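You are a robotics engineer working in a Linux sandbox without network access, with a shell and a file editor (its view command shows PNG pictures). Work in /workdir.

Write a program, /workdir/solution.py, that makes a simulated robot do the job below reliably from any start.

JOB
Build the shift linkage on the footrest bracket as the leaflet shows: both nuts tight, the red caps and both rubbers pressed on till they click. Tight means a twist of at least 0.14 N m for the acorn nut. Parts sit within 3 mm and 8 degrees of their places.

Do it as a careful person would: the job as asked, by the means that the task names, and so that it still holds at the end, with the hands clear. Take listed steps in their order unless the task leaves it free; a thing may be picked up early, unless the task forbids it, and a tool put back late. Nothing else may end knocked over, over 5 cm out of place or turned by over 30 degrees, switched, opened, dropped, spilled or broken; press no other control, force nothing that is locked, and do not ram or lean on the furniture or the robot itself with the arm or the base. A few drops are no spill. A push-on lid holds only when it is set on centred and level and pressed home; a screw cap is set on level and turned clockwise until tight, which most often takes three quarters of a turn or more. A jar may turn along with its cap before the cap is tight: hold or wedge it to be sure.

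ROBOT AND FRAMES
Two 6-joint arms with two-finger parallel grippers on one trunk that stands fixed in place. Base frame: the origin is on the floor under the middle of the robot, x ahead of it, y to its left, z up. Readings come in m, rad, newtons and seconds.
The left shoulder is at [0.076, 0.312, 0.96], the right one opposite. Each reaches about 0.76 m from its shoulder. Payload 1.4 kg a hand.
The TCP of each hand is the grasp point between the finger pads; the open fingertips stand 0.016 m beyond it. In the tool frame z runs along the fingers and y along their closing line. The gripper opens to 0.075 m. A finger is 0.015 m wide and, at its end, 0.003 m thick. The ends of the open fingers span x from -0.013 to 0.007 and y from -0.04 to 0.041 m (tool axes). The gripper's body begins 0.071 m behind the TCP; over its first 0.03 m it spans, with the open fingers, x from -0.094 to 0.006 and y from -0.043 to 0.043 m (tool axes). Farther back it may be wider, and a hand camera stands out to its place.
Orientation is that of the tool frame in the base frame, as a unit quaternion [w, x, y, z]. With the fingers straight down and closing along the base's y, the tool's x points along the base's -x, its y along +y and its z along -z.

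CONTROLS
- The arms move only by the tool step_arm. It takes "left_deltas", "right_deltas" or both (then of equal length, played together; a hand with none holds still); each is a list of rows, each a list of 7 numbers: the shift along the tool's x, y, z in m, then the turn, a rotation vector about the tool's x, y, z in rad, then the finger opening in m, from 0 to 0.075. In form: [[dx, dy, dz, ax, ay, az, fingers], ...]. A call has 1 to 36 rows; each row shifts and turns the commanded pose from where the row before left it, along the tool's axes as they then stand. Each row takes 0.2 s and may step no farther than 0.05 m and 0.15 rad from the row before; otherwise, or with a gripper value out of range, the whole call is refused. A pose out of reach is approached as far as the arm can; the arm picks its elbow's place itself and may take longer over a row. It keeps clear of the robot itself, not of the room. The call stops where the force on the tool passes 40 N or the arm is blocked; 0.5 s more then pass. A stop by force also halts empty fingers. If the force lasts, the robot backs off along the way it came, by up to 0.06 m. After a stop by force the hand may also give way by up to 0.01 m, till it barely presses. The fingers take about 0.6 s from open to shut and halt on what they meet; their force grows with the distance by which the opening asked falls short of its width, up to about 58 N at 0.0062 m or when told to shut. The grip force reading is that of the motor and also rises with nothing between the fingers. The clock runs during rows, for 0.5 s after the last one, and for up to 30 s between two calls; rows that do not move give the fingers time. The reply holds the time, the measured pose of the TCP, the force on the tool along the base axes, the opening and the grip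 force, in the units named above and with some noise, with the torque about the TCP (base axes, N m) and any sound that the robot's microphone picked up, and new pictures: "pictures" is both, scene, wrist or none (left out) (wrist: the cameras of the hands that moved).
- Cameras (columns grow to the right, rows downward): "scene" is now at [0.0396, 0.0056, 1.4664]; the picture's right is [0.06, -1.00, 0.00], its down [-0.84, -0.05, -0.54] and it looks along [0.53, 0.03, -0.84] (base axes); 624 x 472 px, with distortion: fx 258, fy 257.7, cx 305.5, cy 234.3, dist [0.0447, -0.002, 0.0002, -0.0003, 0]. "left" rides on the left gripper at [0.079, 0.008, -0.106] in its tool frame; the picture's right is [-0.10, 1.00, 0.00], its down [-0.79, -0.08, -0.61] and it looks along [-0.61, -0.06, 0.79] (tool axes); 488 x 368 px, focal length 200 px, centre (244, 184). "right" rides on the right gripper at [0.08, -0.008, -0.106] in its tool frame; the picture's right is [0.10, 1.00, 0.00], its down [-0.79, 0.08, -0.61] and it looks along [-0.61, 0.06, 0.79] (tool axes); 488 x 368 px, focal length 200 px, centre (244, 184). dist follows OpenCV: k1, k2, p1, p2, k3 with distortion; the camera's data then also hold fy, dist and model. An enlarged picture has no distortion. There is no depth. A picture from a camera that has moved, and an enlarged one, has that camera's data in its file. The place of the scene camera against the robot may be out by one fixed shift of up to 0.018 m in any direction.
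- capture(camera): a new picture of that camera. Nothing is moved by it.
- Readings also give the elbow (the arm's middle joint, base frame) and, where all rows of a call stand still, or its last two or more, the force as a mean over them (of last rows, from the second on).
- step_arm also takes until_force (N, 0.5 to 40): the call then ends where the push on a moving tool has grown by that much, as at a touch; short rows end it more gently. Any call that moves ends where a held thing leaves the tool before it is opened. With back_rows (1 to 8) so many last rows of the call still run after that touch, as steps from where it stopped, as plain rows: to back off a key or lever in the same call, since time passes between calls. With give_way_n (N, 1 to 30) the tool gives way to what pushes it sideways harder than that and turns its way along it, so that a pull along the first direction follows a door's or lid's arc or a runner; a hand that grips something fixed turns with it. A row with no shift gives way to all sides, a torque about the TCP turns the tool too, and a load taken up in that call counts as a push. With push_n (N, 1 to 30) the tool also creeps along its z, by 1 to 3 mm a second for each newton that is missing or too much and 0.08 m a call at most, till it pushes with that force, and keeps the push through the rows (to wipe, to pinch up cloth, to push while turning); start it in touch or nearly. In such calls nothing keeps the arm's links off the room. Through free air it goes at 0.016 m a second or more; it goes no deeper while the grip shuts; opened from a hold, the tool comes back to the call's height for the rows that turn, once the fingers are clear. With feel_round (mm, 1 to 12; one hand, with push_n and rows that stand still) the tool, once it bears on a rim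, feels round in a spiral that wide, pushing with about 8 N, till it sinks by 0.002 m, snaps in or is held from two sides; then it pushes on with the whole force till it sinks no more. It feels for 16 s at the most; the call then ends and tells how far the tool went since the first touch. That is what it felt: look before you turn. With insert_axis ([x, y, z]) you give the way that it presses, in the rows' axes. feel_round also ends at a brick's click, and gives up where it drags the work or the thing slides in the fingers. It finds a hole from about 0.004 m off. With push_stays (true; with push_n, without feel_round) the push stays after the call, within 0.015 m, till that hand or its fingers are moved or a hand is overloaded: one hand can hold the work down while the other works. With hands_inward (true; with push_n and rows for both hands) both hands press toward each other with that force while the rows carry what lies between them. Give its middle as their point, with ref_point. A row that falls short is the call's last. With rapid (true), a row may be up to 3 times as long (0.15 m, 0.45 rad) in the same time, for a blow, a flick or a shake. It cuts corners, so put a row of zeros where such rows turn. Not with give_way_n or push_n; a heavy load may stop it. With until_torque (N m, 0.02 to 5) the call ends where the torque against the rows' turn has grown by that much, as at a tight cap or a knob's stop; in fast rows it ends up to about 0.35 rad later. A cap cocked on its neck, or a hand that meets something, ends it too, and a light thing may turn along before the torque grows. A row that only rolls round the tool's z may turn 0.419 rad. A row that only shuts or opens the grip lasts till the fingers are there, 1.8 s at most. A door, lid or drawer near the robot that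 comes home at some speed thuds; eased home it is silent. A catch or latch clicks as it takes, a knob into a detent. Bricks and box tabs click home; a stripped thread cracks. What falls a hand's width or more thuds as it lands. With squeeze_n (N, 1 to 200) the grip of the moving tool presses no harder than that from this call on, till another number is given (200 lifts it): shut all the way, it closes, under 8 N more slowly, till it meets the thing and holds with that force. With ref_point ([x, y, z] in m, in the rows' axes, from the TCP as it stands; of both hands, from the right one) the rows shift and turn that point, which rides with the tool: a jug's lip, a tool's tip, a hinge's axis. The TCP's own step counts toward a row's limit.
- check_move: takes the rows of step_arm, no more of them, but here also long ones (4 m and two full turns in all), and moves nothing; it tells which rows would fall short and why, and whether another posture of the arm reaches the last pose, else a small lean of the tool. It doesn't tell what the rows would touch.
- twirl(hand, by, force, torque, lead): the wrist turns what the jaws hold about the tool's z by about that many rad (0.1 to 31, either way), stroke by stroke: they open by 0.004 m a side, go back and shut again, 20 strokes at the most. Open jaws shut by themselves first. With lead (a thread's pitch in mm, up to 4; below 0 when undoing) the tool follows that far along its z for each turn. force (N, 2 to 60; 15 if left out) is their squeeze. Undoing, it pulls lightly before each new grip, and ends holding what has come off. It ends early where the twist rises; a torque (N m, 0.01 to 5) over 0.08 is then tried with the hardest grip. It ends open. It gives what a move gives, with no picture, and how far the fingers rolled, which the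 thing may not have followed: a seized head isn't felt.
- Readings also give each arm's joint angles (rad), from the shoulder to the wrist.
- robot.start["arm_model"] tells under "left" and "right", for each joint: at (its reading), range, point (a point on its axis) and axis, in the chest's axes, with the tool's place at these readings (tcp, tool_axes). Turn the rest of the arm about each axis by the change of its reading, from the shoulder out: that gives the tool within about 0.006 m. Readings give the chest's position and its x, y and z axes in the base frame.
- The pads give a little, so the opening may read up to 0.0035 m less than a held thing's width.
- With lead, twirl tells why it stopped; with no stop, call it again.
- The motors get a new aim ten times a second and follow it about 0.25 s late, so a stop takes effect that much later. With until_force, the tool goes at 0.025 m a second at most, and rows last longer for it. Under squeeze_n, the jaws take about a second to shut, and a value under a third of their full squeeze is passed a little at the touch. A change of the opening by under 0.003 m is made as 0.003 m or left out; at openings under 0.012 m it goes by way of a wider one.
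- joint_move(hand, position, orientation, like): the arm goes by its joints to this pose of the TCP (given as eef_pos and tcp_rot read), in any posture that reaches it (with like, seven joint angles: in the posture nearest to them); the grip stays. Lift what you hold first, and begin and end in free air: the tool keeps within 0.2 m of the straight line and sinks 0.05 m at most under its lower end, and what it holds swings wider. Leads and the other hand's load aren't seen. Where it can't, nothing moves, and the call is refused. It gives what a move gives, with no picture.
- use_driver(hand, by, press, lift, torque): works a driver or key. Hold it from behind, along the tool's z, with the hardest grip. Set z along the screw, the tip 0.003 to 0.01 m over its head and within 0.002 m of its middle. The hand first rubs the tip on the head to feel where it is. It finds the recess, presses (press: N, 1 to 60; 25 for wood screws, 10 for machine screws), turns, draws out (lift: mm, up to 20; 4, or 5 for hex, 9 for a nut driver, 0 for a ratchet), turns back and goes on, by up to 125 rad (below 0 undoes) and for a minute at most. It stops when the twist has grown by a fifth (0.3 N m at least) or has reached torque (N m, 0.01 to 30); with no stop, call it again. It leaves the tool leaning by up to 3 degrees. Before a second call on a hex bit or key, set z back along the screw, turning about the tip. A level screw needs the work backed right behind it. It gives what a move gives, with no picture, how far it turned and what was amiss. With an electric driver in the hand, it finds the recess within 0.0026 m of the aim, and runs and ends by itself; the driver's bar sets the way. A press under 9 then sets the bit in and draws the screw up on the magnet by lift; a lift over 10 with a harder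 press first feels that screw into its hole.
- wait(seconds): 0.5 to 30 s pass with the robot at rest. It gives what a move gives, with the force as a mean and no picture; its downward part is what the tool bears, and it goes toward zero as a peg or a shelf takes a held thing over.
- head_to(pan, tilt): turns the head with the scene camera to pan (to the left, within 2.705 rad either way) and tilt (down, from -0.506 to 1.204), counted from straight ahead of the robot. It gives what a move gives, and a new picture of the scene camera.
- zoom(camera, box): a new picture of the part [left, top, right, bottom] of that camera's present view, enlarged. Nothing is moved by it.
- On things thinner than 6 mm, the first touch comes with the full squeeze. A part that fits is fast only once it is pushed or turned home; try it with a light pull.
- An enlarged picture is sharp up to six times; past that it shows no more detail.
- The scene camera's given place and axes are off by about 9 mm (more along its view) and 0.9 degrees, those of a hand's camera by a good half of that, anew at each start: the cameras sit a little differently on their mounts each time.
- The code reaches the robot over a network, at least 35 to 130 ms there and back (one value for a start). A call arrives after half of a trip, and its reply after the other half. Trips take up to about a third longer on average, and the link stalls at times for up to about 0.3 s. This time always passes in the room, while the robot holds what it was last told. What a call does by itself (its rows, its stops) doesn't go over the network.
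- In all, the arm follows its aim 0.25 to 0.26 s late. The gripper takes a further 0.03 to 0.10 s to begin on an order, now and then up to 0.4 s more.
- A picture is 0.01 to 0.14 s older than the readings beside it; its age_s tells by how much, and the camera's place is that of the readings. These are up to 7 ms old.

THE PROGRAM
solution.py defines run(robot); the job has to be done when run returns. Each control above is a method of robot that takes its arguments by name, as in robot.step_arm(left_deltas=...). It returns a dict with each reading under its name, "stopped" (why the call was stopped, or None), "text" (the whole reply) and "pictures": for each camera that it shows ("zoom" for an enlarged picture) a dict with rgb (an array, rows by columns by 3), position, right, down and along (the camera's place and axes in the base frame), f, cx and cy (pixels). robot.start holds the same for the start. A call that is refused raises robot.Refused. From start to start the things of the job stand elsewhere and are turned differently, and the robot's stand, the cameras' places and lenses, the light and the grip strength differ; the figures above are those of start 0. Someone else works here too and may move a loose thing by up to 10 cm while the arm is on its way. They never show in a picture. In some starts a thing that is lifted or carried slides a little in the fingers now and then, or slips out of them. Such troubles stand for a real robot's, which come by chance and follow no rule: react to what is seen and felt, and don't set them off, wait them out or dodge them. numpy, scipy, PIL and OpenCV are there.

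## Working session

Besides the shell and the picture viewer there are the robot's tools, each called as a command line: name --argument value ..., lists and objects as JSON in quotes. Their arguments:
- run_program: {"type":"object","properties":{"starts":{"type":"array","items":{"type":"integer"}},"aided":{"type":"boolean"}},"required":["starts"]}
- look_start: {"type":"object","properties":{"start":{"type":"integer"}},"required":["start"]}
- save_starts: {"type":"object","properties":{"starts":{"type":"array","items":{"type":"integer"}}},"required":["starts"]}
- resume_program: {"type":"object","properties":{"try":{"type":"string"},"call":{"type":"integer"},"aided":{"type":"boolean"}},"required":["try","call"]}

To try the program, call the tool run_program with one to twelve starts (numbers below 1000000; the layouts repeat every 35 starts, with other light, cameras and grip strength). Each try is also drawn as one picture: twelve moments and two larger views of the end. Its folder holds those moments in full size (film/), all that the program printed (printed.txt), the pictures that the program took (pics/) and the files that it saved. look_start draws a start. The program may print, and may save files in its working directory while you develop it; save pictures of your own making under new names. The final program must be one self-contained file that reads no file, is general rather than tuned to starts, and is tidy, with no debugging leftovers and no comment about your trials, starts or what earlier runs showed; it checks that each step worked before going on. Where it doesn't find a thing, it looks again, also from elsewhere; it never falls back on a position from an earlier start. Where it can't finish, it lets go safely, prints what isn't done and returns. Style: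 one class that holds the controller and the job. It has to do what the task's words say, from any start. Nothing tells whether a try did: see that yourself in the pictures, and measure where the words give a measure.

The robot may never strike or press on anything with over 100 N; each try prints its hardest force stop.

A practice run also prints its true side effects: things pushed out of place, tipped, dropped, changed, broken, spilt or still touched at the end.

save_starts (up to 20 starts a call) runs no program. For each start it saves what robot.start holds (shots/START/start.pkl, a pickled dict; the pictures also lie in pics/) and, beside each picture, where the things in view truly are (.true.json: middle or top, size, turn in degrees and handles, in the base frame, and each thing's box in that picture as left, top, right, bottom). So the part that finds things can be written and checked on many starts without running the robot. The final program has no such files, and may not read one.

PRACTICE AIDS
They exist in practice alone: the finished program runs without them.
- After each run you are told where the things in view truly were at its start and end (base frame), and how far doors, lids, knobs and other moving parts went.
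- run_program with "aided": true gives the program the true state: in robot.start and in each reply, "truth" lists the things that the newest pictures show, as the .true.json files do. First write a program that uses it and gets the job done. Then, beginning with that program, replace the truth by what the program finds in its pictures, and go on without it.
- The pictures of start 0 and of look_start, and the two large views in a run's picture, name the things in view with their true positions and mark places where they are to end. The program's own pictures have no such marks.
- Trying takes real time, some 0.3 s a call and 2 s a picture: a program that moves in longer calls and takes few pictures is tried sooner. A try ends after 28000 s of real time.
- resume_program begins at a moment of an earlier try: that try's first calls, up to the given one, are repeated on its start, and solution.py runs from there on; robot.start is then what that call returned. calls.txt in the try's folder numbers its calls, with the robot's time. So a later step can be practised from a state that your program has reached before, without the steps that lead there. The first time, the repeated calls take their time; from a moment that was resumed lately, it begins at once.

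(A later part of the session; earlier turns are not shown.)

```bash
cd /workdir; sed -n 331,650p src/i_ctrl.py
```

```text
        self.look(arm, part)
        offset = (inv(true_pose(arm)) @ part.pose @ grip)[:3, 3] * [1, 0, 1]
        held = arm.held = make_part(part.kind, pose(offset) @ inv(grip), part.way)
        held.grip, held.doubt, held.width, held.trust = held.pose, HELD_DOUBT, plan.width, part.trust
        arm.opening = self.width(arm)
        self.forget(part)
        self.update_maps()
        self.go_toward(arm, raised(true_pose(arm), 25))
        self.look(arm)

    def holder(self, arm, part, goal, free=False):
        """The tool pose that brings a part which rides with the tool to a goal."""
        return aligned(true_pose(arm) @ part.pose, goal, free) @ inv(part.pose)

    def height_over(self, arm, part, goal):
        return (true_pose(arm) @ part.pose)[2, 3] - goal[2, 3]

    def let_go(self, arm, rise):
        self.relax(arm)
        self.open_hand(arm, arm.held.width + 9)
        self.back_off(arm, rise)

    def set_down(self, arm, goal, way):
        part, free = arm.held, KINDS[arm.held.kind].symmetry == ROUND
        self.travel(arm, raised(goal, 30) @ inv(part.grip))
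        self.look(arm)
        for height, tolerance in ((10, (3, 3, 0.015)), (0, (3, 0.8, 0.012))):
            self.guide(arm, lambda: self.holder(arm, part, raised(goal, height), free), tolerance)
        self.loose.append(make_part(part.kind, goal, way))
        self.loose[-1].trust = part.trust
        self.let_go(arm, 45)
        self.update_maps()

    def line_up(self, arm, part, seat, height, free=False):
        self.guide(arm, lambda: self.holder(arm, part, raised(seat(), height), free), (1, 1.5, 0.01))

    def feed(self, arm, part, seat, bottom, free, stride, forces):
        """Lowers a part toward a height over its seat, in line with it; False if it is held up.

        Where it is held up, the push grows in steps of forces[0] to forces[1].
        """
        height, force = self.height_over(arm, part, seat()), 0
        while height > bottom and force < forces[1] and not self.clicks:
            drop, push = (0, forces[0]) if force > 2 else (np.clip(height - bottom + 1, 2, stride), 0)
            error = gap(true_pose(arm), self.holder(arm, part, raised(seat(), height), free)) * GAINS
            self.move(arm, nudged(raised(true_pose(arm), -drop), error), 3, push, part.pose[:3, 3])
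            self.look(arm)
            before, height = height, self.height_over(arm, part, seat())
            force = max(0, force + push + SPRING * (drop - before + height))
        return height <= bottom or self.clicks > 0

    def tap_on(self, arm, seat, height, enter, free):
        """Lines the held part up over a stud's top and lets it enter.

        Where it meets the top instead, it is lifted and aimed nearer to or farther from the camera.
        """
        part = arm.held
        for shift, force in TAPS:
            T = true_pose(arm)
            sight = apply(T, part.pose[:3, 3]) - apply(T, arm.mount[:3, 3])
            part.pose, part.doubt = pose(shift * unit(sight * [1, 1, 0]) @ T[:3, :3]) @ part.pose, None
            self.line_up(arm, part, seat, height + 3.5, free)
            if enter(force):
                return
            self.relax(arm)
            self.move(arm, self.holder(arm, part, raised(seat(), height + 6), free))
            part.doubt = HELD_DOUBT
            arm.doubt[24:, 24:] += np.diag(PLAY ** 2)
            self.look(arm)
        part.trust = -0.5
        raise RuntimeError(f"the {part.kind} does not go on")

    def swing(self, arm, axis, angle, **options):
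        """Sets the fingers, then turns the tool about an upright axis through a point."""
        angles = np.r_[0, np.linspace(0, angle, int(abs(angle) / 0.105) + 2)]
        spins = pose(axis) @ turn(EZ, angles) @ pose(-axis)
        return self.follow(arm, joints_for(arm, spins @ true_pose(arm)), **options)

    def twist(self, arm):
        """The wrist's torque against a clockwise turn."""
        return -self.reading(arm, "torque") @ self.read_pose(arm)[:3, 2]

    def catch_thread(self, arm, step, force):
        """Turns the nut by one stroke under a push; True if it then stands a light pull."""
        seat = self.seat(step)
        self.feed(arm, arm.held, lambda: seat, 0, True, 2.5, (1, force))
        if self.height_over(arm, arm.held, seat) > step.entry + 2.5:
            return False
        self.swing(arm, seat[:3, 3], -STROKE)
        self.relax(arm)
        before = self.height_over(arm, arm.held, seat)
        self.move(arm, true_pose(arm), push=-6, point=arm.held.pose[:3, 3])
        caught = self.height_over(arm, arm.held, seat) < before + 3
        if caught:
            self.relax(arm)
        else:
            arm.strain = np.zeros(6)
            self.swing(arm, seat[:3, 3], STROKE)
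        return caught

    def tighten(self, arm, axis, idle):
        """Turns on by small steps; True once the nut has twice borne well over the twist that is asked for."""
        firm = 0
        for _ in range(10):
            self.swing(arm, axis, -0.03, squeeze_n=45)
            self.stand(arm, 2)
            firm += self.twist(arm) - idle > 1.5 * TIGHT
            if firm == 2:
                return True
        return False

    def screw_down(self, arm, seat):
        """Turns the held nut, which has caught its thread, down stroke by stroke; True once it is tight.

        The fingertips stay just over the seat, and the nut sinks between the pads.
        """
        nut, axis, T = arm.held, seat[:3, 3], true_pose(arm)
        start = pose(axis + 4.5 * EZ) @ turn(EZ, STROKE) @ pose(R=T[:3, :3]) @ pose([7 * T[2, 0] - 0.5, 0, -16])
        arm.held, idle, on_flats, tight = None, [], True, False
        for count in range(60):
            arm.opening, arm.strain = nut.width + 11, np.zeros(6)
            self.swing(arm, axis, gap(true_pose(arm), start)[5])
            if count % 4 == 0 or not on_flats:
                self.look(arm)
            self.settle(arm, start, (1.8, 1.8, 0.03))
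            arm.opening = 0
            stop = self.swing(arm, axis, -STROKE, until_torque=TIGHT, squeeze_n=20)
            on_flats = self.width(arm) > nut.width - 1.7
            if on_flats and not stop:
                idle.append(self.twist(arm))
            elif on_flats and self.tighten(arm, axis, np.median(idle or [0.05])):
                tight = True
                break
        arm.held, arm.strain = nut, np.zeros(6)
        return tight

    def hook_on(self, arm, step, flip):
        """Lowers the rod aslant onto the lever's pin, draws the lever round by it and finds the other pin."""
        def pins():
            return [np.r_[apply(self.built[name].pose, [-CRANK, 0, 0])[:2], 42] for name in ("lever", "shift arm")]

        def seat(first, rise):
            return rod_pose(pins()[first], pins()[1 - first], rise) @ turn(EZ, flip + first * np.pi)

        rod = arm.held
        for aim, depth in ((lambda: seat(0, 11), 7), (lambda: seat(1, -11), 3.5)):
            self.tap_on(arm, aim, step.entry - 0.5,
                        lambda force: self.feed(arm, rod, aim, step.entry - depth, False, 2.5, (1, force + 2)), False)
        self.feed(arm, rod, lambda: seat(1, 0), 1, False, 4, (2, 10))
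        rod.doubt, self.built["lever"].astray = HELD_DOUBT, LEVER_ASTRAY
        self.look(arm)
        eyes = apply(true_pose(arm) @ rod.pose @ turn(EZ, flip), [[0, 70, 0], [0, -70, 0]])
        if np.linalg.norm((eyes - pins()) * [1, 1, 0.6], axis=1).max() > 4.5:
            raise RuntimeError("an eye of the rod has missed its pin")
        return seat(1, 0)

    def press_home(self, step):
        """Presses a part that stands on its stud with the shut fingertips until it clicks."""
        part = self.built[step.name]
        seat, length = self.seat(step), part.shape.points[:, 2].max()
        height = part.pose[2, 3] - seat[2, 3]
        self.update_maps(without=part)
        arm, T = plan_press(self.arms, self.maps, apply(seat, length * EZ), height + 20)
        self.update_maps()
        arm.opening = 0
        self.travel(arm, raised(T, height + 20))
        self.look(arm)
        under = Record(pose=inv(T) @ seat)
        self.line_up(arm, under, lambda: self.seat(step), height + 5, True)
        self.feed(arm, under, lambda: self.seat(step), -8, True, 5, (4, 36))
        part.fast = self.clicks > 0
        height = 0 if part.fast else self.height_over(arm, under, self.seat(step))
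        part.pose = raised(aligned(part.pose, self.seat(step), True), max(height, 0))
        if height < -4.5:
            del self.built[step.name]
        self.update_maps()
        self.relax(arm)
        self.go_toward(arm, raised(true_pose(arm), 30))
        if not part.fast:
            raise RuntimeError("it has not clicked")
        self.look(arm)

    def seat(self, step):
        return (self.built[step.on].pose if step.on else EYE) @ step.seat

    def slide_on(self, arm, step, seat, free):
        """Lets the held part enter its stud, then the close fit lower down, and pushes it toward its seat."""
        def enter(force):
            forces = (1, force) if height == step.entry else (3, force + 8)
            return self.feed(arm, part, seat, height - depth, free, 2.5, forces)

        part, depth = arm.held, 8 if KINDS[step.kind].soft else 3
        for height in sorted({step.entry, step.snug}, reverse=True):
            self.tap_on(arm, seat, height, enter, free)
        self.feed(arm, part, seat, step.short + 1, free, 7, (3, 12 if step.kind in PUSH_FITS else 32))
        if step.kind not in PUSH_FITS and self.height_over(arm, part, seat()) > step.short + 5:
            raise RuntimeError(f"the {part.kind} sticks on its way down")

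    def place(self, step, plan):
        arm, part, free = plan.arm, plan.arm.held, step.turns == ROUND
        flip = heading(inv(self.seat(step)) @ plan.goal)
        flip -= wrap(flip, 2 * np.pi / step.turns)

        def seat():
            return self.seat(step) @ turn(EZ, flip)

        self.travel(arm, raised(plan.place, step.rise))
        if step.kind == "rod" or step.on == "lever":
            self.built["lever"].astray = LEVER_ASTRAY
        if step.kind == "cap":
            self.built[step.on].doubt = SWIVEL_DOUBT
        self.look(arm)
        self.clicks, fast = 0, True
        if step.kind == "rod":
            self.leave(arm, step, self.hook_on(arm, step, flip), fast)
            return
        if step.kind == "nut":
            self.tap_on(arm, seat, step.entry, lambda force: self.catch_thread(arm, step, force), free)
            fast = self.screw_down(arm, seat())
        else:
            self.slide_on(arm, step, seat, free)
            fast = step.kind not in PUSH_FITS or self.clicks > 0
        self.leave(arm, step, aligned(true_pose(arm) @ part.pose, seat(), free), fast)

    def leave(self, arm, step, seat, fast):
        """Lets go of a part that is on its stud, and looks whether it has stayed there."""
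        height = 0 if fast else max(0, self.height_over(arm, arm.held, seat))
        part = self.built[step.name] = make_part(step.kind, raised(seat, height))
        part.fast = fast
        self.update_maps()
        self.let_go(arm, 40)
        if step.name == "pivot nut":
            lever = self.built["lever"]
            lever.pose, lever.doubt = STEPS[1].seat @ turn(EZ, heading(lever.pose)), SWIVEL_DOUBT
        part.doubt = LOOSE_LEVER_DOUBT if step.kind == "lever" else None
        part.astray = spread((0.3, 0.3, 0.7 if fast else 3), (0.03, 0.03, 0.05))
        self.look(arm)
        if step.kind != "lever":
            part.pose = raised(aligned(part.pose, seat, True), 0 if fast else max(0, part.pose[2, 3] - seat[2, 3]))
        if part.score < 0.2 and step.kind not in PUSH_FITS:
            del self.built[step.name]
            raise RuntimeError("it is not on its stud")
        self.update_maps()

    def transfer(self, step):
        """Takes a loose part to its seat, or to a place from where a new grip gets it there."""
        parts, seat = self.find(step.kind), self.seat(step)
        if not parts:
            raise RuntimeError(f"no {step.kind} is in sight")
        part = min(parts, key=lambda part: (self.misses(part.pose), np.linalg.norm(part.pose[:2, 3] - seat[:2, 3])))
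        self.update_maps(without=part)
        plan = plan_step(self.arms, self.maps, part, step, seat)
        arm = plan.arm
        try:
            self.pick(part, plan)
            if plan.way is None:
                self.place(step, plan)
            else:
                self.set_down(arm, plan.goal, plan.way)
        except RuntimeError as trouble:
            if not arm.held:
                raise
            print(f"{step.name}: {trouble}")
            shun(part.way, inv(arm.held.grip))
            self.set_down(arm, plan.pick @ arm.held.grip, part.way)

    def done(self, step):
        return step.name in self.built and self.built[step.name].fast

    def carry_out(self, step):
        for _ in range(TRIES):
            try:
                self.clear_hands()
                if step.name not in self.built:
                    self.transfer(step)
                elif step.kind in PUSH_FITS:
                    self.press_home(step)
            except RuntimeError as trouble:
                print(f"{step.name}: {trouble}")
            if self.done(step):
                return
        raise RuntimeError(f"the {step.name} is given up")

    def clear_hands(self):
        """Lowers what a hand still holds till it bears on something, lets go and parks both arms."""
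        for arm in self.arms:
            if arm.held:
                lowest = apply(true_pose(arm) @ arm.held.pose, arm.held.shape.points)[:, 2].min()
                self.go_toward(arm, raised(true_pose(arm), -max(lowest, 1)), until_force=12)
                self.let_go(arm, 40)
            self.park(arm)

    def prepare(self):
        self.find_station()
        self.survey()
        for arm in self.arms:
            self.calibrate(arm)

    def build(self):
        self.prepare()
        for step in STEPS:
            self.carry_out(step)

    def work(self):
        for stage in (self.build, self.clear_hands):
            try:
                stage()
            except RuntimeError as trouble:
                print(trouble)
        missing = [step.name for step in STEPS if not self.done(step)]
        print("Not done: " + ", ".join(missing) if missing else "The shift linkage is built.")


def run(robot):
    Fitter(robot).work()
```

```bash
cd /workdir; cat dev/hooks.py dev/drop.py dev/lk.py dev/show.py; ls runs/043_start7; cat runs/043_start7/log.txt | cut -c1-200 | grep -v LOOK | head -80
```

```text
import pickle,json,time,traceback,base64,zlib,copy as _copy
np.set_printoptions(suppress=True,precision=2,linewidth=220)
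U=np.array([1,1,1,DEG,DEG,DEG])
def fmt(v):return '['+' '.join(f'{x:.1f}' for x in np.ravel(v))+']'
LAST=[];_match=match
def match(views,carrier,doubt,mount,targets,screens=(),*a,**k):
    r=_match(views,carrier,doubt,mount,targets,screens,*a,**k)
    if targets[0].shape is STATION:LAST[:]=views,targets,r[0],screens
    return r
class Dev(Fitter):
    n=0;tag='';S=None
    def __init__(s,robot,state=None):
        s.looks=[];s.lines=[];s.things={};s.checks={};s.heads=[]
        if state is None:Fitter.__init__(s,robot)
        else:
            s.__dict__.update(pickle.loads(zlib.decompress(base64.b64decode(state))));s.robot=robot;s.clicks=0
            for p in [*s.loose,*s.built.values(),*[a.held for a in s.arms if a.held]]:
                p.shape=KINDS[p.kind].shape;p.astray=None;p.trust=getattr(p,'trust',0.);p.doubt=getattr(p,'doubt',{'lever':LOOSE_LEVER_DOUBT,'arm':SWIVEL_DOUBT}.get(p.kind))
                if p.way is not None:p.way=min(KINDS[p.kind].rests,key=lambda w:abs(w.pose-p.way.pose).sum())
            s.take_in(robot.start);s.update_maps()
    def note(s,*a):s.lines.append(f'{s.n:4d} '+' '.join(map(str,a)))
    def say(s,*a):s.note(*a);print(s.n,*a)
    def checkpoint(s,name):
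        d={k:v for k,v in s.__dict__.items() if k not in('robot','looks','lines','checks','maps','seen','heads','call','truth','survey')}
        d['readings']={k:v for k,v in s.readings.items() if k not in('pictures','text','arm_model','truth')}
        big=[s.clutter,s.things,*[x for K in KINDS.values() for x in(K.shape,*K.rests)],*[a.chain for a in s.arms]]
        s.checks[str(name)]=(s.n,_copy.deepcopy(d,{id(b):b for b in big}))
        if isinstance(name,str):s.note('CHECKPOINT',name)
    def call(s,name,**kw):
        s.n+=1;r=Fitter.call(s,name,**kw)
        if name not in('zoom','capture'):
            h=kw.get('hand') or('left' if 'left_deltas' in kw else 'right');rows=np.array(kw.get(h+'_deltas',[[0]*7]));a=s.arms[h=='right']
            extra=[l for l in r['text'].split('\n') if not l.startswith(('time_s','left_','right_','chest','head pan','left joints','right joints','truth'))]
            s.note(name[:4],h[0],len(rows),'cmd',fmt(true_pose(a)[:3,:3]@rows[:,:3].sum(0)*1000),'at',fmt(true_pose(a)[:3,3]),'F',fmt(s.reading(a,'ft_force')),'T',s.reading(a,'torque'),'w',f"{s.reading(a,'width')*1000:.1f}/{s.reading(a,'grip_force'):.0f}",{k:v for k,v in kw.items() if 'deltas' not in k} or '',str(r['stopped'] or '')[:200],' '.join(extra)[:300])
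        if r.get('truth'):
            s.truth=r['truth']
        return r
    def head_views(s):
        s.things={};call=s.call
        def spy(name,**kw):
            r=call(name,**kw)
            for t in r.get('truth') or []:s.things[t['name'],round(t['centre'][0],3),round(t['centre'][1],3)]=t
            return r
        s.call=spy
        try:V=Fitter.head_views(s)
        finally:del s.call
        if s.S is None and s.things:s.S=station_of({'truth':list(s.things.values())})
        s.heads.append(dict(n=s.n,views=[pack(v) for v in V],head=s.head,S=s.S,things=list(s.things.values()),built={k:(p.kind,p.pose) for k,p in s.built.items()}))
        return V
    def look(s,arm,part=None,close=True):
        T0=true_pose(arm);sc=Fitter.look(s,arm,part,close);V,tg,T,scr=LAST
        names=['station']+[p.kind for p in [*s.built.values(),*filter(None,[arm.held,part])]]
        s.looks.append(dict(n=s.n,hand=arm.hand,views=[pack(v) for v in V],T=T,mount=arm.mount,width=1000*s.reading(arm,'width'),targets=[(k,t.pose,t.riding,t.score) for k,t in zip(names,tg)],loose=bool(part)))
        o=f'    look sc {sc:.2f}/{tg[0].count} d {fmt(gap(T0,T)/U)} aim {aim_depth(arm):.1f}'
        if s.built:o+=' built '+' '.join(f'{p.score:.2f}' for p in s.built.values())
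        if 'lever' in s.built:o+=f" lv {heading(s.built['lever'].pose)/DEG:.1f}"
        if part:o+=f' {part.kind} {part.score:.2f} at {fmt(part.pose[:3,3])} {heading(part.pose)/DEG:.1f}'
        if arm.held:P=true_pose(arm)@arm.held.pose;o+=f' held {arm.held.score:.2f} slid {fmt(gap(arm.held.grip,arm.held.pose)/U)} at {fmt(P[:3,3])} tilt {fmt(P[:2,2]/DEG)} yaw {heading(P)/DEG:.1f}'
        s.note(o+s.truly(arm));s.checkpoint(s.n);return sc
    def truly(s,arm):
        if not arm.held or s.S is None:return ''
        P=(true_pose(arm)@arm.held.pose)[:3,3];c=[t for t in getattr(s,'truth',[]) if NAMES.get(t['name'])==arm.held.kind]
        if not c:return ''
        t=min(c,key=lambda t:np.linalg.norm(np.array(t['centre'])*1000-s.S-P))
        return f" TRUE {fmt(np.array(t['centre'])*1000-s.S)} t{t['tilt']} y{t['yaw']+90}"
    def pick(s,part,plan):
        s.note('PICK',part.kind,plan.arm.hand,'cost',round(plan.cost,2),'relay' if plan.way else 'direct','from',fmt(part.pose[:3,3]),'z',fmt(plan.pick[:3,2]*10),'x',fmt(plan.pick[:3,0]*10),'place z',fmt(plan.place[:3,2]*10),'x',fmt(plan.place[:3,0]*10),'open',plan.opening)
        return Fitter.pick(s,part,plan)
    def place(s,step,plan):
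        s.note('PLACE',step.name);Fitter.place(s,step,plan);b=s.built[step.name];s.note('BUILT',step.name,f'{b.score:.2f}',fmt(gap(s.seat(step),b.pose)/U),b.fast)
    def press_home(s,step):
        s.checkpoint('press '+step.name);s.note('PRESS',step.name);Fitter.press_home(s,step)
    def tap_on(s,arm,seat,height,enter,free):
        def spy(force):
            r=enter(force);s.note('TAP',force,r);return r
        return Fitter.tap_on(s,arm,seat,height,spy,free)
    def carry_out(s,step):
        if step.name in s.built and s.built[step.name].fast:return
        s.checkpoint(step.name);s.note('STEP',step.name,f'cpu {time.process_time():.0f} sim {s.readings["time_s"]:.0f}');Fitter.carry_out(s,step);s.finish()
    def prepare(s):
        if s.head is None:Fitter.prepare(s)
    def survey(s):
        s.checkpoint(f'survey{s.n}');Fitter.survey(s);o=[]
        T=truth_parts(list(s.things.values()),s.S) if s.things else []
        for p in s.loose:
            m=p.shape.points.mean(0);e=min([np.linalg.norm(apply(t.pose,m)-apply(p.pose,m)) for t in T if t.kind==p.kind],default=0)
            o.append(f'{p.kind[:3]} {p.merit:.2f}'+(f' t{p.trust:.2f}' if p.way.lying else '')+(f'({e:.0f}mm)' if e>3 else ''))
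        s.note('SURVEY',*o)
        if s.things:s.note('TRUTH',*[f"{NAMES[t['name']][:3]}{fmt(np.array(t['centre'])*1000-s.S)}t{t['tilt']:.0f}" for t in s.things.values() if t['name'] in NAMES and (abs(t['centre'][0]*1000-s.S[0])<75 and abs(t['centre'][1]*1000-s.S[1])<140 or t['tilt']>3 and 'rubber' not in t['name'])])
    def finish(s):
        open('log.txt','w').write('\n'.join(s.lines)+'\n');pickle.dump(s.looks,open('looks.pkl','wb'));pickle.dump(s.checks,open('checks.pkl','wb'));pickle.dump(s.heads,open('heads.pkl','wb'))
def pack(v):return dict(jpg=cv2.imencode('.jpg',v.rgb,[cv2.IMWRITE_JPEG_QUALITY,96,cv2.IMWRITE_JPEG_SAMPLING_FACTOR,cv2.IMWRITE_JPEG_SAMPLING_FACTOR_444])[1],f=v.f,centre=v.centre)
def station_of(r):
    for t in r['truth']:
        if t['name']=='washer rest':return np.array(t['centre'])*1000-[-75,255,7]
def run(robot):
    d=Dev(robot,STATE);t0=time.time()
    try:
        d.prepare();d.checkpoint('ready');rng=np.random.default_rng(int(d.S[1])+1000);todo=list(d.loose);d.survey=lambda:None
        for part in todo:
            if 'rubber' in part.kind:continue
            K=KINDS[part.kind]
            try:
                d.clear_hands();d.update_maps(without=part);plan=None
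                if part.kind in PERCHES:
                    goal=pose([rng.uniform(7,12),rng.uniform(-5,5),25])@part.pose@turn(EZ,.12)
                    plan=transfers(d.arms,d.maps,K,part.way,part.pose[None],goal[None],1,20).get((0,0))
                else:
                    spots=free_places(d.maps,KINDS['arm'],KINDS['arm'].rests[0])[:,:3,3];spots=np.unique(spots.round(),axis=0)
                    spots=spots[(abs(spots[:,1])>150)&(spots[:,1]*part.pose[1,3]>0)];spots=spots[np.argsort(np.linalg.norm(spots-part.pose[:3,3],axis=1))[:3]]
                    for tilt,h in ((rng.choice([80,115]),45),(80,45),(70,40),(60,30)):
                        R=turn(EX,tilt*DEG)@(turns(1) if K.symmetry>2 else turn(EZ,np.array([0,25,-25,155,180,205])*DEG));R=raised(R,h-apply(R,K.shape.points)[...,2].min(-1))
                        goals=(pose(spots)[:,None,None]@turns(12)[:,None]@R).reshape(-1,4,4)
                        P=transfers(d.arms,d.maps,K,part.way,part.pose[None],goals,K.symmetry,20)
                        if P:plan=min(P.values(),key=lambda p:p.cost);break
                if plan is None:d.say('no plan',part.kind);continue
                plan.way=None;d.pick(part,plan);d.travel(plan.arm,plan.place);d.open_hand(plan.arm,70);d.back_off(plan.arm,40)
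                d.loose.append(make_part(part.kind,plan.goal,part.way));d.say('dropped',part.kind,fmt(plan.goal[:3,3]),round(np.arccos(plan.goal[2,2])/DEG))
            except RuntimeError as e:d.say(part.kind,e)
        d.clear_hands();del d.survey;d.loose=[];d.head_views();d.checkpoint('dropped')
        d.say(*[f"{NAMES[t['name']][:3]}{fmt(np.array(t['centre'])*1000-d.S)}t{t['tilt']:.0f}" for t in d.things.values() if t['name'] in NAMES])
    except Exception:print(traceback.format_exc()[-600:])
    finally:d.finish();print(f'{time.time()-t0:.0f}s real {time.process_time():.0f}s cpu')
# lk.py RUN a b : compact trace: one line per look with the moves before it
import sys,re,glob
run,a,b=sys.argv[1],int(sys.argv[2]),int(sys.argv[3]);mv=[];F=at=''
def c(s):return s.replace('-0.0','0').replace('0.0','0') if 0 else ' '.join('0' if abs(float(x))<.05 else x for x in s.split())
for l in open(sorted(glob.glob(f'/workdir/runs/{run}*/log.txt'))[0]):
    m=re.match(r' *(\d+) +(.*)',l)
    if not m or not a<=int(m[1])<=b or 'CHECKP' in l:continue
    n,l=m[1],m[2]
    if m:=re.match(r'step . \d+ cmd \[(.*?)\] at \[(.*?)\] F \[(.*?)\] T \[.*?\] w (\S+)(.*)',l):
        mv.append(f'{float(m[1].split()[2]):.0f}'+(m[5].strip() and ' '+m[5].strip()[:70]));F=' '.join(f'{float(x):.0f}' for x in m[3].split())+' w'+m[4];at=m[2]
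    elif l.startswith('look'):
        o=f"{n} dz {','.join(mv)} F {F} sc{l[8:12]}";mv=[]
        if m:=re.search(r'held (\S+) slid \[(.*?)\] at \[(.*?)\] tilt \[(.*?)\] yaw (\S+)( TRUE .*)?',l):o+=f" h{m[1]} [{c(m[3])}] t[{c(m[4])}] y{m[5]}"+(f" sl[{c(m[2])}]" if 's' in sys.argv[4:] else '')+(m[6] or '').replace('.0','').replace('TRUE','T')
        else:o+=f' tcp[{at}]'+re.sub(r'.*?\]','',l,count=1)
        print(o)
    else:print(n,l[:170])
exec(open('/workdir/dev/common.py').read());src('c_parts')
def unpack(d):
    rgb=cv2.imdecode(d['jpg'],1);return make_view(dict(rgb=rgb,f=d['f'],cx=d['centre'][0]+.5,cy=d['centre'][1]+.5,position=[0,0,0],right=EX,down=EY,along=EZ))
def shape_of(k):return STATION if k=='station' else KINDS[k].shape
def overlay(l,vi,scale=1.25,dots=True):
    v=unpack(l['views'][vi]);M=l['mount'];C=moved(hand_screens(l['width']),inv(M))
    P=[(shape_of(k),inv(M if r else l['T']@M)@T,r) for k,T,r,_ in l['targets']]
    it=[(outline(v,s,T,C+[(a,b,.15) for a,b,_ in P if b is not T],spacing=6)[1],(255,0,255) if r else(0,255,0) if s is STATION else(0,255,255)) for s,T,r in P]
    im=draw(v,it if dots else [],scale);cv2.putText(im,str(l['n']),(4,16),0,.6,(255,255,0),2);return im
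if __name__=='__main__':
    L=pickle.load(open(f'/workdir/runs/{sys.argv[1]}/looks.pkl','rb'));ims=[]
    for a in sys.argv[2:]:
        n=int(a.strip('wr'));l=min(L,key=lambda l:abs(l['n']-n));ims.append(overlay(l,0 if 'w' in a else -1,1.25 if len(sys.argv)>6 else 1.6,'r' not in a))
    save('a.png',tile(ims,3 if len(ims)>4 else min(2,len(ims))))
calls.txt
checks.pkl
film
film.png
heads.pkl
log.txt
looks.pkl
pics
printed.txt
solution.py
   1 step l 17 cmd [-173.1 340.1 -14.4] at [229.1 498.2 996.4] F [0.7 0.1 0.8] T [-0.05  0.02  0.05] w 74.9/0   
   2 step r 18 cmd [-188.3 -360.5 2.4] at [229.8 -499.0 997.2] F [0.4 1.1 -0.3] T [-0.01 -0.02 -0.02] w 74.9/0   
   3 head r 1 cmd [0.0 0.0 0.0] at [229.5 -499.2 997.3] F [0.8 -0.5 0.6] T [-0.03  0.    0.01] w 74.9/0 {'pan': 0.15, 'tilt': 0.98}  
  12 CHECKPOINT survey12
  20 SURVEY rod 0.87 was 1.13 cap 1.83 cap 1.80 bus 1.82 lev 1.46 peg 1.46 t0.24 arm 1.52 toe 1.63 t0.10 nut 1.52 nut 1.33
  20 TRUTH
  21 step l 2 cmd [0.0 0.0 0.0] at [-179.1 406.4 251.2] F [0.9 -0.3 0.4] T [ 0.   -0.01  0.02] w 74.9/0   
  24 step l 17 cmd [2.6 -339.7 -59.2] at [-70.0 110.6 171.6] F [1.7 0.2 1.0] T [-0.04 -0.01 -0.04] w 74.9/0   
  25     look sc 0.47/913 d [-4.7 20.2 22.8 5.1 6.7 -2.4] aim 0.0
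  26 step l 11 cmd [-100.2 -151.3 -96.2] at [-88.7 -37.5 112.3] F [-1.7 1.8 -0.1] T [-0.02 -0.03 -0.01] w 74.9/0   
  27     look sc 0.80/881 d [-3.5 -2.8 -18.3 -1.4 -1.5 0.2] aim 0.0
  28 step l 15 cmd [9.1 -28.9 2.6] at [-101.1 -60.8 99.0] F [-0.4 -0.2 0.2] T [ 0.01 -0.01 -0.04] w 74.9/0   
  29     look sc 0.57/939 d [5.4 0.3 -9.9 -1.5 -1.2 -0.5] aim 0.0
  30 step l 21 cmd [265.1 82.3 25.2] at [-14.7 227.6 156.0] F [1.5 0.7 0.4] T [0.04 0.   0.05] w 74.9/0   
  31     look sc 0.72/617 d [-2.3 -6.9 -5.9 0.4 -0.7 -0.0] aim 0.0
  32 step l 17 cmd [33.1 -227.1 101.5] at [-69.8 -25.6 174.1] F [0.1 -0.7 -0.2] T [ 0.01  0.01 -0.02] w 74.9/0   
  33     look sc 0.87/875 d [-2.5 5.0 -13.8 -1.3 -0.7 -0.7] aim 0.0
  34 step l 27 cmd [-290.9 432.5 45.4] at [-184.6 405.7 268.7] F [-1.0 -2.7 -0.2] T [0.01 0.   0.04] w 74.9/0   
  35 step r 2 cmd [0.0 0.0 0.0] at [-176.1 -591.2 252.8] F [0.4 0.0 0.5] T [ 0.03  0.01 -0.01] w 74.9/0   
  38 step r 29 cmd [-59.7 537.6 -44.5] at [-70.9 -111.9 171.1] F [-1.8 -1.0 -0.4] T [-0.03  0.02  0.01] w 74.9/0   
  39     look sc 0.69/1003 d [-5.6 15.9 3.1 1.6 -3.0 -1.0] aim 0.0
  40 step r 10 cmd [42.6 144.2 -67.4] at [-99.1 61.5 100.5] F [-0.8 -1.5 -0.4] T [0. 0. 0.] w 74.9/0   
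  41     look sc 0.70/870 d [5.7 -1.8 -5.6 -1.2 -0.7 -0.8] aim 0.0
  42 step r 20 cmd [239.7 -80.9 3.7] at [-12.9 -227.8 148.5] F [0.6 -0.5 0.3] T [ 0.    0.01 -0.02] w 74.9/0   
  43     look sc 0.89/559 d [-2.4 3.1 5.5 -0.3 0.9 -0.3] aim 0.0
  44 step r 16 cmd [45.8 213.1 102.3] at [-69.9 24.1 169.5] F [-1.3 -1.1 -0.3] T [-0.02  0.    0.02] w 74.9/0   
  45     look sc 0.87/875 d [-3.1 1.3 2.6 0.1 0.2 0.2] aim 0.0
  46 step r 36 cmd [-373.8 -543.0 11.6] at [-148.2 -570.6 243.7] F [1.0 0.1 -0.4] T [ 0.   -0.01 -0.01] w 74.9/0   
  47 step r 4 cmd [-42.7 -10.2 8.2] at [-190.1 -585.8 252.2] F [0.3 -0.3 -0.4] T [-0.01  0.03  0.01] w 74.9/0   
  47 CHECKPOINT ready
  47 PICK rod left cost 0.07 direct from [120.2 -10.2 16.1] z [1.7 -1.7 -9.7] x [0.3 9.8 -1.7] place z [1.9 -1.5 -9.7] x [-0.9 9.8 -1.7] open 21.2
  48 step l 33 cmd [-225.9 -557.1 -183.3] at [110.1 -8.6 78.7] F [-3.8 3.2 -0.1] T [-0.03 -0.02 -0.01] w 21.5/0   
  50     look sc 0.75/1231 d [4.3 -3.3 5.8 -1.4 -1.5 -0.3] aim 0.0 rod 0.73 at [119.9 -9.9 15.7] -0.0
  51 step l 3 cmd [-2.2 4.9 -24.9] at [113.6 -9.7 60.8] F [-3.8 1.9 0.6] T [-0.03 -0.02  0.01] w 21.5/0   
  53     look sc 0.68/1134 d [0.0 -0.7 0.5 -0.2 -0.1 0.1] aim 0.8 rod 0.75 at [120.2 -10.0 15.6] 0.1
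  54 step l 3 cmd [0.8 2.3 -21.3] at [114.0 -9.9 39.9] F [-2.7 1.8 0.4] T [ 0.01 -0.04  0.01] w 21.5/0   
  55 step l 1 cmd [1.8 0.7 0.2] at [116.9 -9.3 40.2] F [-2.2 -0.1 0.0] T [-0.03 -0.03 -0.01] w 21.5/0   
  57     look sc 0.66/1044 d [-0.2 -2.0 0.5 -0.2 -0.3 -0.2] aim 0.6 rod 0.73 at [120.5 -10.0 15.8] 0.2
  58 step l 1 cmd [0.2 1.5 -0.2] at [117.0 -10.8 41.0] F [0.4 0.0 0.2] T [0.01 0.   0.01] w 21.5/0   
  60     look sc 0.67/1043 d [-0.3 -0.4 -0.1 -0.0 -0.1 0.0] aim 1.1 rod 0.73 at [120.5 -10.0 16.1] 0.1
  61 step l 1 cmd [0.2 1.5 -0.2] at [115.7 -10.0 40.4] F [-1.2 1.2 -0.2] T [-0.01  0.04 -0.01] w 21.5/0   
  63     look sc 0.63/1057 d [0.2 -0.7 0.1 -0.1 -0.0 -0.1] aim 0.8 rod 0.72 at [120.4 -10.0 16.1] 0.2
  64 step l 1 cmd [1.3 1.8 -9.7] at [116.8 -8.4 31.1] F [0.6 -0.9 0.5] T [0.   0.03 0.04] w 21.5/0   
  65 step l 1 cmd [1.1 -0.4 -0.2] at [118.6 -9.2 30.3] F [-2.7 0.9 0.6] T [ 0.01 -0.01 -0.02] w 21.5/0   
  67     look sc 0.55/1019 d [0.1 -0.2 -0.2 -0.2 -0.0 -0.1] aim 0.5 rod 0.51 at [120.1 -9.4 16.0] 0.2
  68 step l 3 cmd [0.0 0.0 0.0] at [118.3 -8.0 27.9] F [-0.4 0.2 -0.2] T [ 0.   -0.02  0.  ] w 5.9/49 {'squeeze_n': 45}  
  70     look sc 0.72/1015 d [0.1 -0.3 0.1 -0.0 -0.2 -0.0] aim -1.8 rod 0.76 at [119.5 -9.3 15.6] -0.2
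  71 step l 6 cmd [1.5 -1.7 24.8] at [115.5 -5.2 44.5] F [-2.4 1.1 0.6] T [-0.01 -0.02  0.03] w 5.9/49   
  73     look sc 0.68/1122 d [0.1 -0.7 -0.1 -0.1 -0.1 -0.0] aim -10.4 held 0.84 slid [-0.1 -0.4 -0.7 0.1 -0.5 0.3] at [116.4 -6.7 32.7] tilt [1.0 -0.1] yaw -0.2 TRUE [116.0 -7.0 36.0] t1 y0.0
  74 step l 4 cmd [14.8 0.4 11.4] at [132.5 -8.8 67.1] F [-1.8 1.5 -0.8] T [0.01 0.   0.  ] w 5.9/49   
  75 step l 2 cmd [0.0 0.0 0.0] at [133.0 -8.3 64.9] F [0.6 0.6 0.5] T [-0.02  0.01  0.  ] w 69.4/0   
  76 step l 8 cmd [-5.0 -3.5 39.4] at [124.4 -5.8 98.0] F [-2.3 0.6 0.1] T [-0.03 -0.01 -0.04] w 69.4/0   
  76 dropped rod [131.7 -6.7 41.1] 0
  77 step l 33 cmd [-562.4 7.4 264.5] at [-179.1 408.7 270.8] F [1.1 -0.4 1.3] T [0.01 0.02 0.  ] w 69.4/0   
  77 PICK washer left cost 0.0 direct from [-75.3 255.7 14.0] z [-0.0 -0.0 -10.0] x [-10.0 0.0 0.0] place z [-0.0 -0.0 -10.0] x [-9.9 -1.2 0.0] open 42.6
  78 step l 14 cmd [54.3 -197.4 -197.1] at [-75.1 255.9 75.1] F [-0.3 0.0 0.6] T [-0.04 -0.03  0.  ] w 42.1/0   
  80     look sc 0.74/1155 d [-0.6 -2.2 -8.1 -0.4 -0.7 -0.1] aim 0.0 washer 0.74 at [-74.4 255.3 13.9] -0.0
  81 step l 1 cmd [0.2 1.2 -9.7] at [-75.3 253.2 57.2] F [-0.4 0.1 1.1] T [-0.02  0.02 -0.03] w 42.1/0   
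  83     look sc 0.66/1095 d [0.2 -0.6 0.4 0.1 -0.4 -0.0] aim -0.9 washer 0.56 at [-73.9 254.6 13.9] 0.0
  84 step l 3 cmd [-0.7 1.5 -20.2] at [-72.4 254.5 38.9] F [0.2 0.1 1.0] T [0.02 0.01 0.02] w 42.1/0   
  86     look sc 0.80/947 d [0.3 -1.5 -0.7 0.1 -0.1 -0.1] aim -0.2 washer 0.86 at [-74.4 254.8 13.7] -0.0
  87 step l 2 cmd [-2.2 1.5 -10.8] at [-74.2 254.2 28.0] F [-0.1 -0.8 0.2] T [ 0.    0.02 -0.01] w 42.1/0   
  89     look sc 0.81/827 d [0.2 -1.2 -0.6 -0.1 -0.2 -0.1] aim -0.0 washer 0.82 at [-74.3 254.7 13.7] -0.0
  90 step l 1 cmd [0.1 1.2 -0.2] at [-75.5 253.7 26.4] F [-1.8 -1.5 1.6] T [ 0.   -0.03 -0.02] w 42.1/0   
  91 step l 1 cmd [1.1 0.6 0.4] at [-74.5 255.3 27.2] F [0.7 -0.1 -0.5] T [0.03 0.02 0.03] w 42.1/0   
  93     look sc 0.83/839 d [-0.0 -0.1 -0.8 0.0 -0.1 -0.1] aim -1.1 washer 0.83 at [-74.3 254.8 13.7] -0.0
  94 step l 3 cmd [0.0 0.0 0.0] at [-74.1 255.4 26.3] F [-0.5 -0.4 0.8] T [0.02 0.01 0.05] w 26.9/21 {'squeeze_n': 25}  
  96     look sc 0.81/832 d [-0.0 -0.1 -0.1 0.0 -0.0 -0.0] aim -1.4 washer 0.81 at [-74.3 255.0 13.6] -0.0
  97 step l 6 cmd [2.5 -0.3 24.6] at [-76.2 255.6 48.7] F [-0.2 0.0 -0.5] T [ 0.01 -0.03  0.03] w 26.9/21   
  99     look sc 0.76/873 d [0.1 -0.6 -1.5 0.1 -0.4 -0.1] aim -4.8 held 0.86 slid [0.2 -0.1 -0.3 -0.2 0.8 0.1] at [-76.5 254.9 34.8] tilt [1.1 -0.3] yaw -0.1 TRUE [-77.0 255.0 36.0] t0 y0.0
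 100 step l 4 cmd [11.8 1.2 4.8] at [-62.5 256.6 56.6] F [-2.3 -0.2 0.6] T [-0.02 -0.03 -0.06] w 26.9/21   
 101 step l 2 cmd [0.0 0.0 0.0] at [-62.6 256.2 57.2] F [0.2 -0.3 0.7] T [0.01 0.   0.  ] w 70.6/0   
 102 step l 9 cmd [4.3 -0.5 39.4] at [-64.3 256.6 95.7] F [0.9 0.0 -0.7] T [-0.01 -0.03  0.02] w 70.6/0   
 102 dropped washer [-65.5 255.4 39.0] 0
 103 step l 13 cmd [-125.9 159.8 169.8] at [-180.8 406.9 264.6] F [-1.2 -0.3 -1.4] T [-0.03 -0.01  0.04] w 70.6/0   
 103 PICK cap right cost 0.18 direct from [-72.1 -350.3 -4.0] z [0.0 -1.7 -9.8] x [-0.0 -9.8 1.7] place z [7.6 -5.8 -2.9] x [-6.0 -4.6 -6.6] open 29.9
 104 step r 22 cmd [-152.5 212.0 -212.2] at [-72.5 -348.0 63.5] F [-0.5 0.8 0.2] T [ 0.02  0.   -0.01] w 29.6/0   
 106     look sc 0.63/331 d [-4.6 4.8 1.4 0.4 0.0 -0.0] aim 0.0 cap 0.88 at [-77.1 -345.8 -3.9] -0.0
 107 step r 2 cmd [0.8 -0.3 -18.4] at [-75.9 -344.7 46.7] F [-0.2 1.0 -0.8] T [-0.01  0.07 -0.02] w 29.6/0   
 109     look sc 0.59/289 d [-0.9 0.8 -0.9 -0.1 0.0 0.2] aim 0.0 cap 0.84 at [-77.8 -345.9 -3.9] -0.0
```

```bash
cd /workdir; rm -rf runs/043*/pics runs/042*/pics; python3 dev/lk.py 043_start7 215 240; echo; python3 dev/lk.py 043_start12 100 118; echo;  python3 dev/lk.py 043_start12 160 266; grep -h SURVEY runs/043*/log.txt
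```

```text
219 dz 1,1,1 F -2 -0 1 w45.6/0 sc0.76 tcp[-43.7 -200.4 21.6] aim -1.1 arm 0.71 at [-45.7 -200.8 0.6] 25.2
222 dz 0 {'squeeze_n': 45} F -2 -1 -0 w30.8/43 sc0.78 tcp[-42.7 -200.4 21.6] aim -1.5 arm 0.70 at [-45.8 -200.4 0.4] 25.6
225 dz 25 F -2 -1 -2 w30.8/42 sc0.83 h0.74 [-47.6 -201.7 19.0] t[0.5 0.3] y25.7 T [-64 -209 35] t1 y25
228 dropped arm [-20.0 -200.0 71.3] 80
229 PICK nut left cost 0.71 direct from [1.1 173.5 -0.0] z [-3.4 0.0 -9.4] x [-9.4 0.1 3.4] place z [6.7 5.9 -4.5] x [-6.5 1.7 -7.4] open 34
232 dz 13,0,31,-49,-242 F 1 -1 0 w33.9/0 sc0.78 tcp[6.2 177.8 68.3] aim 0.0 nut 0.15 at [1.1 173.5 -0.0] -0.5
235 dz -17 F -0 1 -1 w33.9/0 sc0.79 tcp[3.9 173.5 49.1] aim -1.0 nut 0.00 at [1.1 173.5 -0.0] -0.5
236 nut the nut is not where it was seen
237 PICK nut right cost 0.6 direct from [18.2 -378.2 -4.0] z [-0.5 -1.7 -9.8] x [-2.7 -9.5 1.7] place z [9.4 -0.9 -3.2] x [-3.2 -4.9 -8.1] open 34
240 dz 15,203,-216 F -1 -0 0 w33.5/0 sc0.89 tcp[20.0 -376.7 65.9] aim 0.0 nut 0.77 at [16.9 -372.9 -4.1] 14.1

102 dz 25 F 0 -0 -0 w27.0/27 sc0.80 h0.87 [-76.9 254.6 33.5] t[1.2 0] y-0.1 T [-77 255 35] t0 y0
105 dropped washer [-64.9 257.6 39.0] 0
106 PICK cap right cost 0.37 direct from [47.7 -358.2 -4.0] z [1.3 -4.8 -8.7] x [-2.2 8.4 -5.0] place z [6.6 -3.8 -6.4] x [5.6 -3.2 7.7] open 29.9
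109 dz 6,0,40,162,-115 F -3 -1 1 w29.5/0 sc0.36 tcp[44.8 -352.8 62.9] aim 0.0 cap 0.91 at [48.3 -358.2 -4.1] -0.0
112 dz -16 F -0 0 -0 w29.5/0 sc0.34 tcp[50.1 -352.8 49.0] aim 2.4 cap 0.71 at [48.7 -358.2 -4.2] -0.0
115 dz -22 F -2 -1 1 w29.5/0 sc0.27 tcp[47.9 -353.8 26.4] aim 2.3 cap 0.23 at [48.7 -358.2 -4.2] -0.0
116 cap the cap is not where it was seen
117 PICK cap left cost 0.42 direct from [189.4 217.0 -4.0] z [6.2 0.0 -7.9] x [-7.9 0.0 -6.2] place z [6.1 -4.4 -6.6] x [0.2 -8.2 5.7] open 29.9

160 PICK bushing left cost 0.47 direct from [-140.0 267.9 -4.0] z [6.2 -0.0 -7.9] x [-7.9 -0.0 -6.2] place z [1.6 -6.7 -7.2] x [-2.0 -7.4 6.4] open 32.6
163 dz 208,-143 left hand out of reach, approached as far as the arm can: row 14 (row  F 0 1 0 w33.3/0 sc0.64 tcp[-146.6 282.1 72.8] aim 0.0 bushing 0.91 at [-139.5 267.5 -3.6] -0.0
171 dz -22 left hand out of reach, approached as far as the arm can: row 1 (row 1,4 left hand out of reach, approached as far as the arm can: row 1 (row 1,4 left hand out of reach, approached as far as the arm can: row 1 (row 1,4 left hand out of reach, approached as far as the arm can: row 1 (row 1,5 left hand out of reach, approached as far as the arm can: row 1 (row 1,5 left hand out of reach, approached as far as the arm can: row 1 (row 1 F 2 1 0 w33.3/0 sc0.63 tcp[-146.4 283.4 73.0] aim 8.2 bushing 0.88 at [-139.7 267.6 -3.4] -0.0
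179 dz 1 left hand out of reach, approached as far as the arm can: row 1 (row 1,9 left hand out of reach, approached as far as the arm can: row 1 (row 1,12 left hand out of reach, approached as far as the arm can: row 1 (row 1,19,16,22 F 0 0 -0 w33.3/0 sc0.63 tcp[-145.8 261.2 128.4] aim 4.8 bushing 0.95 at [-143.0 266.6 -3.8] -0.0
188 dz 42,68,63 left hand out of reach, approached as far as the arm can: row 18 (row ,-62 left hand out of reach, approached as far as the arm can: row 1 (row 1,-54,-117 left hand out of reach, approached as far as the arm can: row 31 (row ,-14 F -0 -2 -0 w33.3/0 sc0.68 tcp[-202.2 276.2 149.0] aim 52.0 bushing 0.89 at [-136.4 267.1 -3.9] -0.0
196 dz -42,-25 left hand out of reach, approached as far as the arm can: row 3 (row 3,-13 left hand out of reach, approached as far as the arm can: row 1 (row 1,-13 left hand out of reach, approached as far as the arm can: row 1 (row 1,-14 left hand out of reach, approached as far as the arm can: row 1 (row 1,-13 left hand out of reach, approached as far as the arm can: row 1 (row 1 F -1 -0 -0 w33.3/0 sc0.64 tcp[-157.5 257.8 86.8] aim 58.4 bushing 0.88 at [-137.3 267.2 -3.3] -0.0
204 dz -10 left hand out of reach, approached as far as the arm can: row 1 (row 1,-9 left hand out of reach, approached as far as the arm can: row 1 (row 1,-9 left hand out of reach, approached as far as the arm can: row 1 (row 1,-8 left hand out of reach, approached as far as the arm can: row 1 (row 1,-8 left hand out of reach, approached as far as the arm can: row 1 (row 1,-7 left hand out of reach, approached as far as the arm can: row 1 (row 1 F -1 0 0 w33.3/0 sc0.63 tcp[-155.9 258.4 87.6] aim 91.8 bushing 0.92 at [-137.8 267.2 -3.0] -0.0
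212 dz -6 left hand out of reach, approached as far as the arm can: row 1 (row 1,-5 left hand out of reach, approached as far as the arm can: row 1 (row 1,-4 left hand out of reach, approached as far as the arm can: row 1 (row 1,-3 left hand out of reach, approached as far as the arm can: row 1 (row 1,-3 left hand out of reach, approached as far as the arm can: row 1 (row 1,-2 left hand out of reach, approached as far as the arm can: row 1 (row 1 F -1 -0 0 w33.3/0 sc0.63 tcp[-155.9 258.4 87.9] aim 124.8 bushing 0.92 at [-137.9 267.1 -2.9] -0.0
220 dz -1 left hand out of reach, approached as far as the arm can: row 1 (row 1,-0 left hand out of reach, approached as far as the arm can: row 1 (row 1,1 left hand out of reach, approached as far as the arm can: row 1 (row 1,1 left hand out of reach, approached as far as the arm can: row 1 (row 1,2 left hand out of reach, approached as far as the arm can: row 1 (row 1,2 left hand out of reach, approached as far as the arm can: row 1 (row 1 F -0 -0 1 w33.3/0 sc0.64 tcp[-155.8 258.3 88.0] aim 159.5 bushing 0.89 at [-138.1 267.1 -2.7] -0.0
228 dz 3,-1 left hand out of reach, approached as far as the arm can: row 1 (row 1,0 left hand out of reach, approached as far as the arm can: row 1 (row 1,1 left hand out of reach, approached as far as the arm can: row 1 (row 1,1 left hand out of reach, approached as far as the arm can: row 1 (row 1,2 left hand out of reach, approached as far as the arm can: row 1 (row 1 F 0 0 0 w33.3/0 sc0.66 tcp[-160.6 256.9 88.3] aim 244.0 bushing 0.93 at [-138.2 267.1 -2.7] -0.0
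236 dz 2 left hand out of reach, approached as far as the arm can: row 1 (row 1,2 left hand out of reach, approached as far as the arm can: row 1 (row 1,2 left hand out of reach, approached as far as the arm can: row 1 (row 1,3,15 left hand out of reach, approached as far as the arm can: row 4 (row 4,37 left hand out of reach, approached as far as the arm can: row 1 (row 1 F 1 -0 -0 w33.3/0 sc0.45 tcp[-217.0 265.7 104.7] aim 345.7 bushing 0.01 at [-138.2 267.1 -2.7] -0.0
244 dz -3,69,148 left hand out of reach, approached as far as the arm can: row 6 (row 6,146 left hand out of reach, approached as far as the arm can: row 1 (row 1,95 left hand out of reach, approached as far as the arm can: row 1 (row 1,13 left hand out of reach, approached as far as the arm can: row 1 (row 1 F -2 1 0 w33.3/0 sc0.73 tcp[-254.3 159.2 220.0] aim 183.7 bushing 0.00 at [-138.2 267.1 -2.7] -0.0
252 dz -92 left hand out of reach, approached as far as the arm can: row 1 (row 1,-67 left hand out of reach, approached as far as the arm can: row 1 (row 1,-144 left hand out of reach, approached as far as the arm can: row 1 (row 1,-33 left hand out of reach, approached as far as the arm can: row 1 (row 1,-34 left hand out of reach, approached as far as the arm can: row 1 (row 1,188 left hand out of reach, approached as far as the arm can: row 1 (row 1 F 0 0 -0 w33.3/0 sc0.72 tcp[-249.9 158.9 219.5] aim -119.8 bushing 0.00 at [-138.2 267.1 -2.7] -0.0
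261 dz 101 left hand out of reach, approached as far as the arm can: row 1 (row 1,152 left hand out of reach, approached as far as the arm can: row 8 (row 8,47 left hand out of reach, approached as far as the arm can: row 1 (row 1,101 left hand out of reach, approached as far as the arm can: row 1 (row 1,254 left hand out of reach, approached as far as the arm can: row 1 (row 1,440 left hand out of reach, approached as far as the arm can: row 1 (row 1,15 left hand out of reach, approached as far as the arm can: row 2 (row 2 F -0 -1 -0 w33.3/0 sc0.75 tcp[-200.9 165.2 334.4] aim 330.6 bushing 0.00 at [-138.2 267.1 -2.7] -0.0
263 bushing the fingers did not shut on the bushing
264 PICK lever left cost 0.27 direct from [58.1 282.5 0.1] z [2.9 4.1 -8.7] x [-5.0 -7.1 -5.0] place z [7.0 -5.1 -5.0] x [-2.3 -8.2 5.2] open 50.7
  20 SURVEY rod 0.99 was 1.15 cap 1.84 cap 1.83 bus 1.74 lev 1.53 peg 1.61 t0.09 arm 1.60 toe 1.64 t0.29 nut 1.52 nut 1.43
  20 SURVEY rod 1.04 was 1.18 cap 1.82 cap 1.66 bus 1.72 lev 1.59 peg 1.52 t0.24 arm 1.44 toe 1.65 t0.28 nut 1.52 nut 1.47
  20 SURVEY rod 0.87 was 1.13 cap 1.83 cap 1.80 bus 1.82 lev 1.46 peg 1.46 t0.24 arm 1.52 toe 1.63 t0.10 nut 1.52 nut 1.33
```

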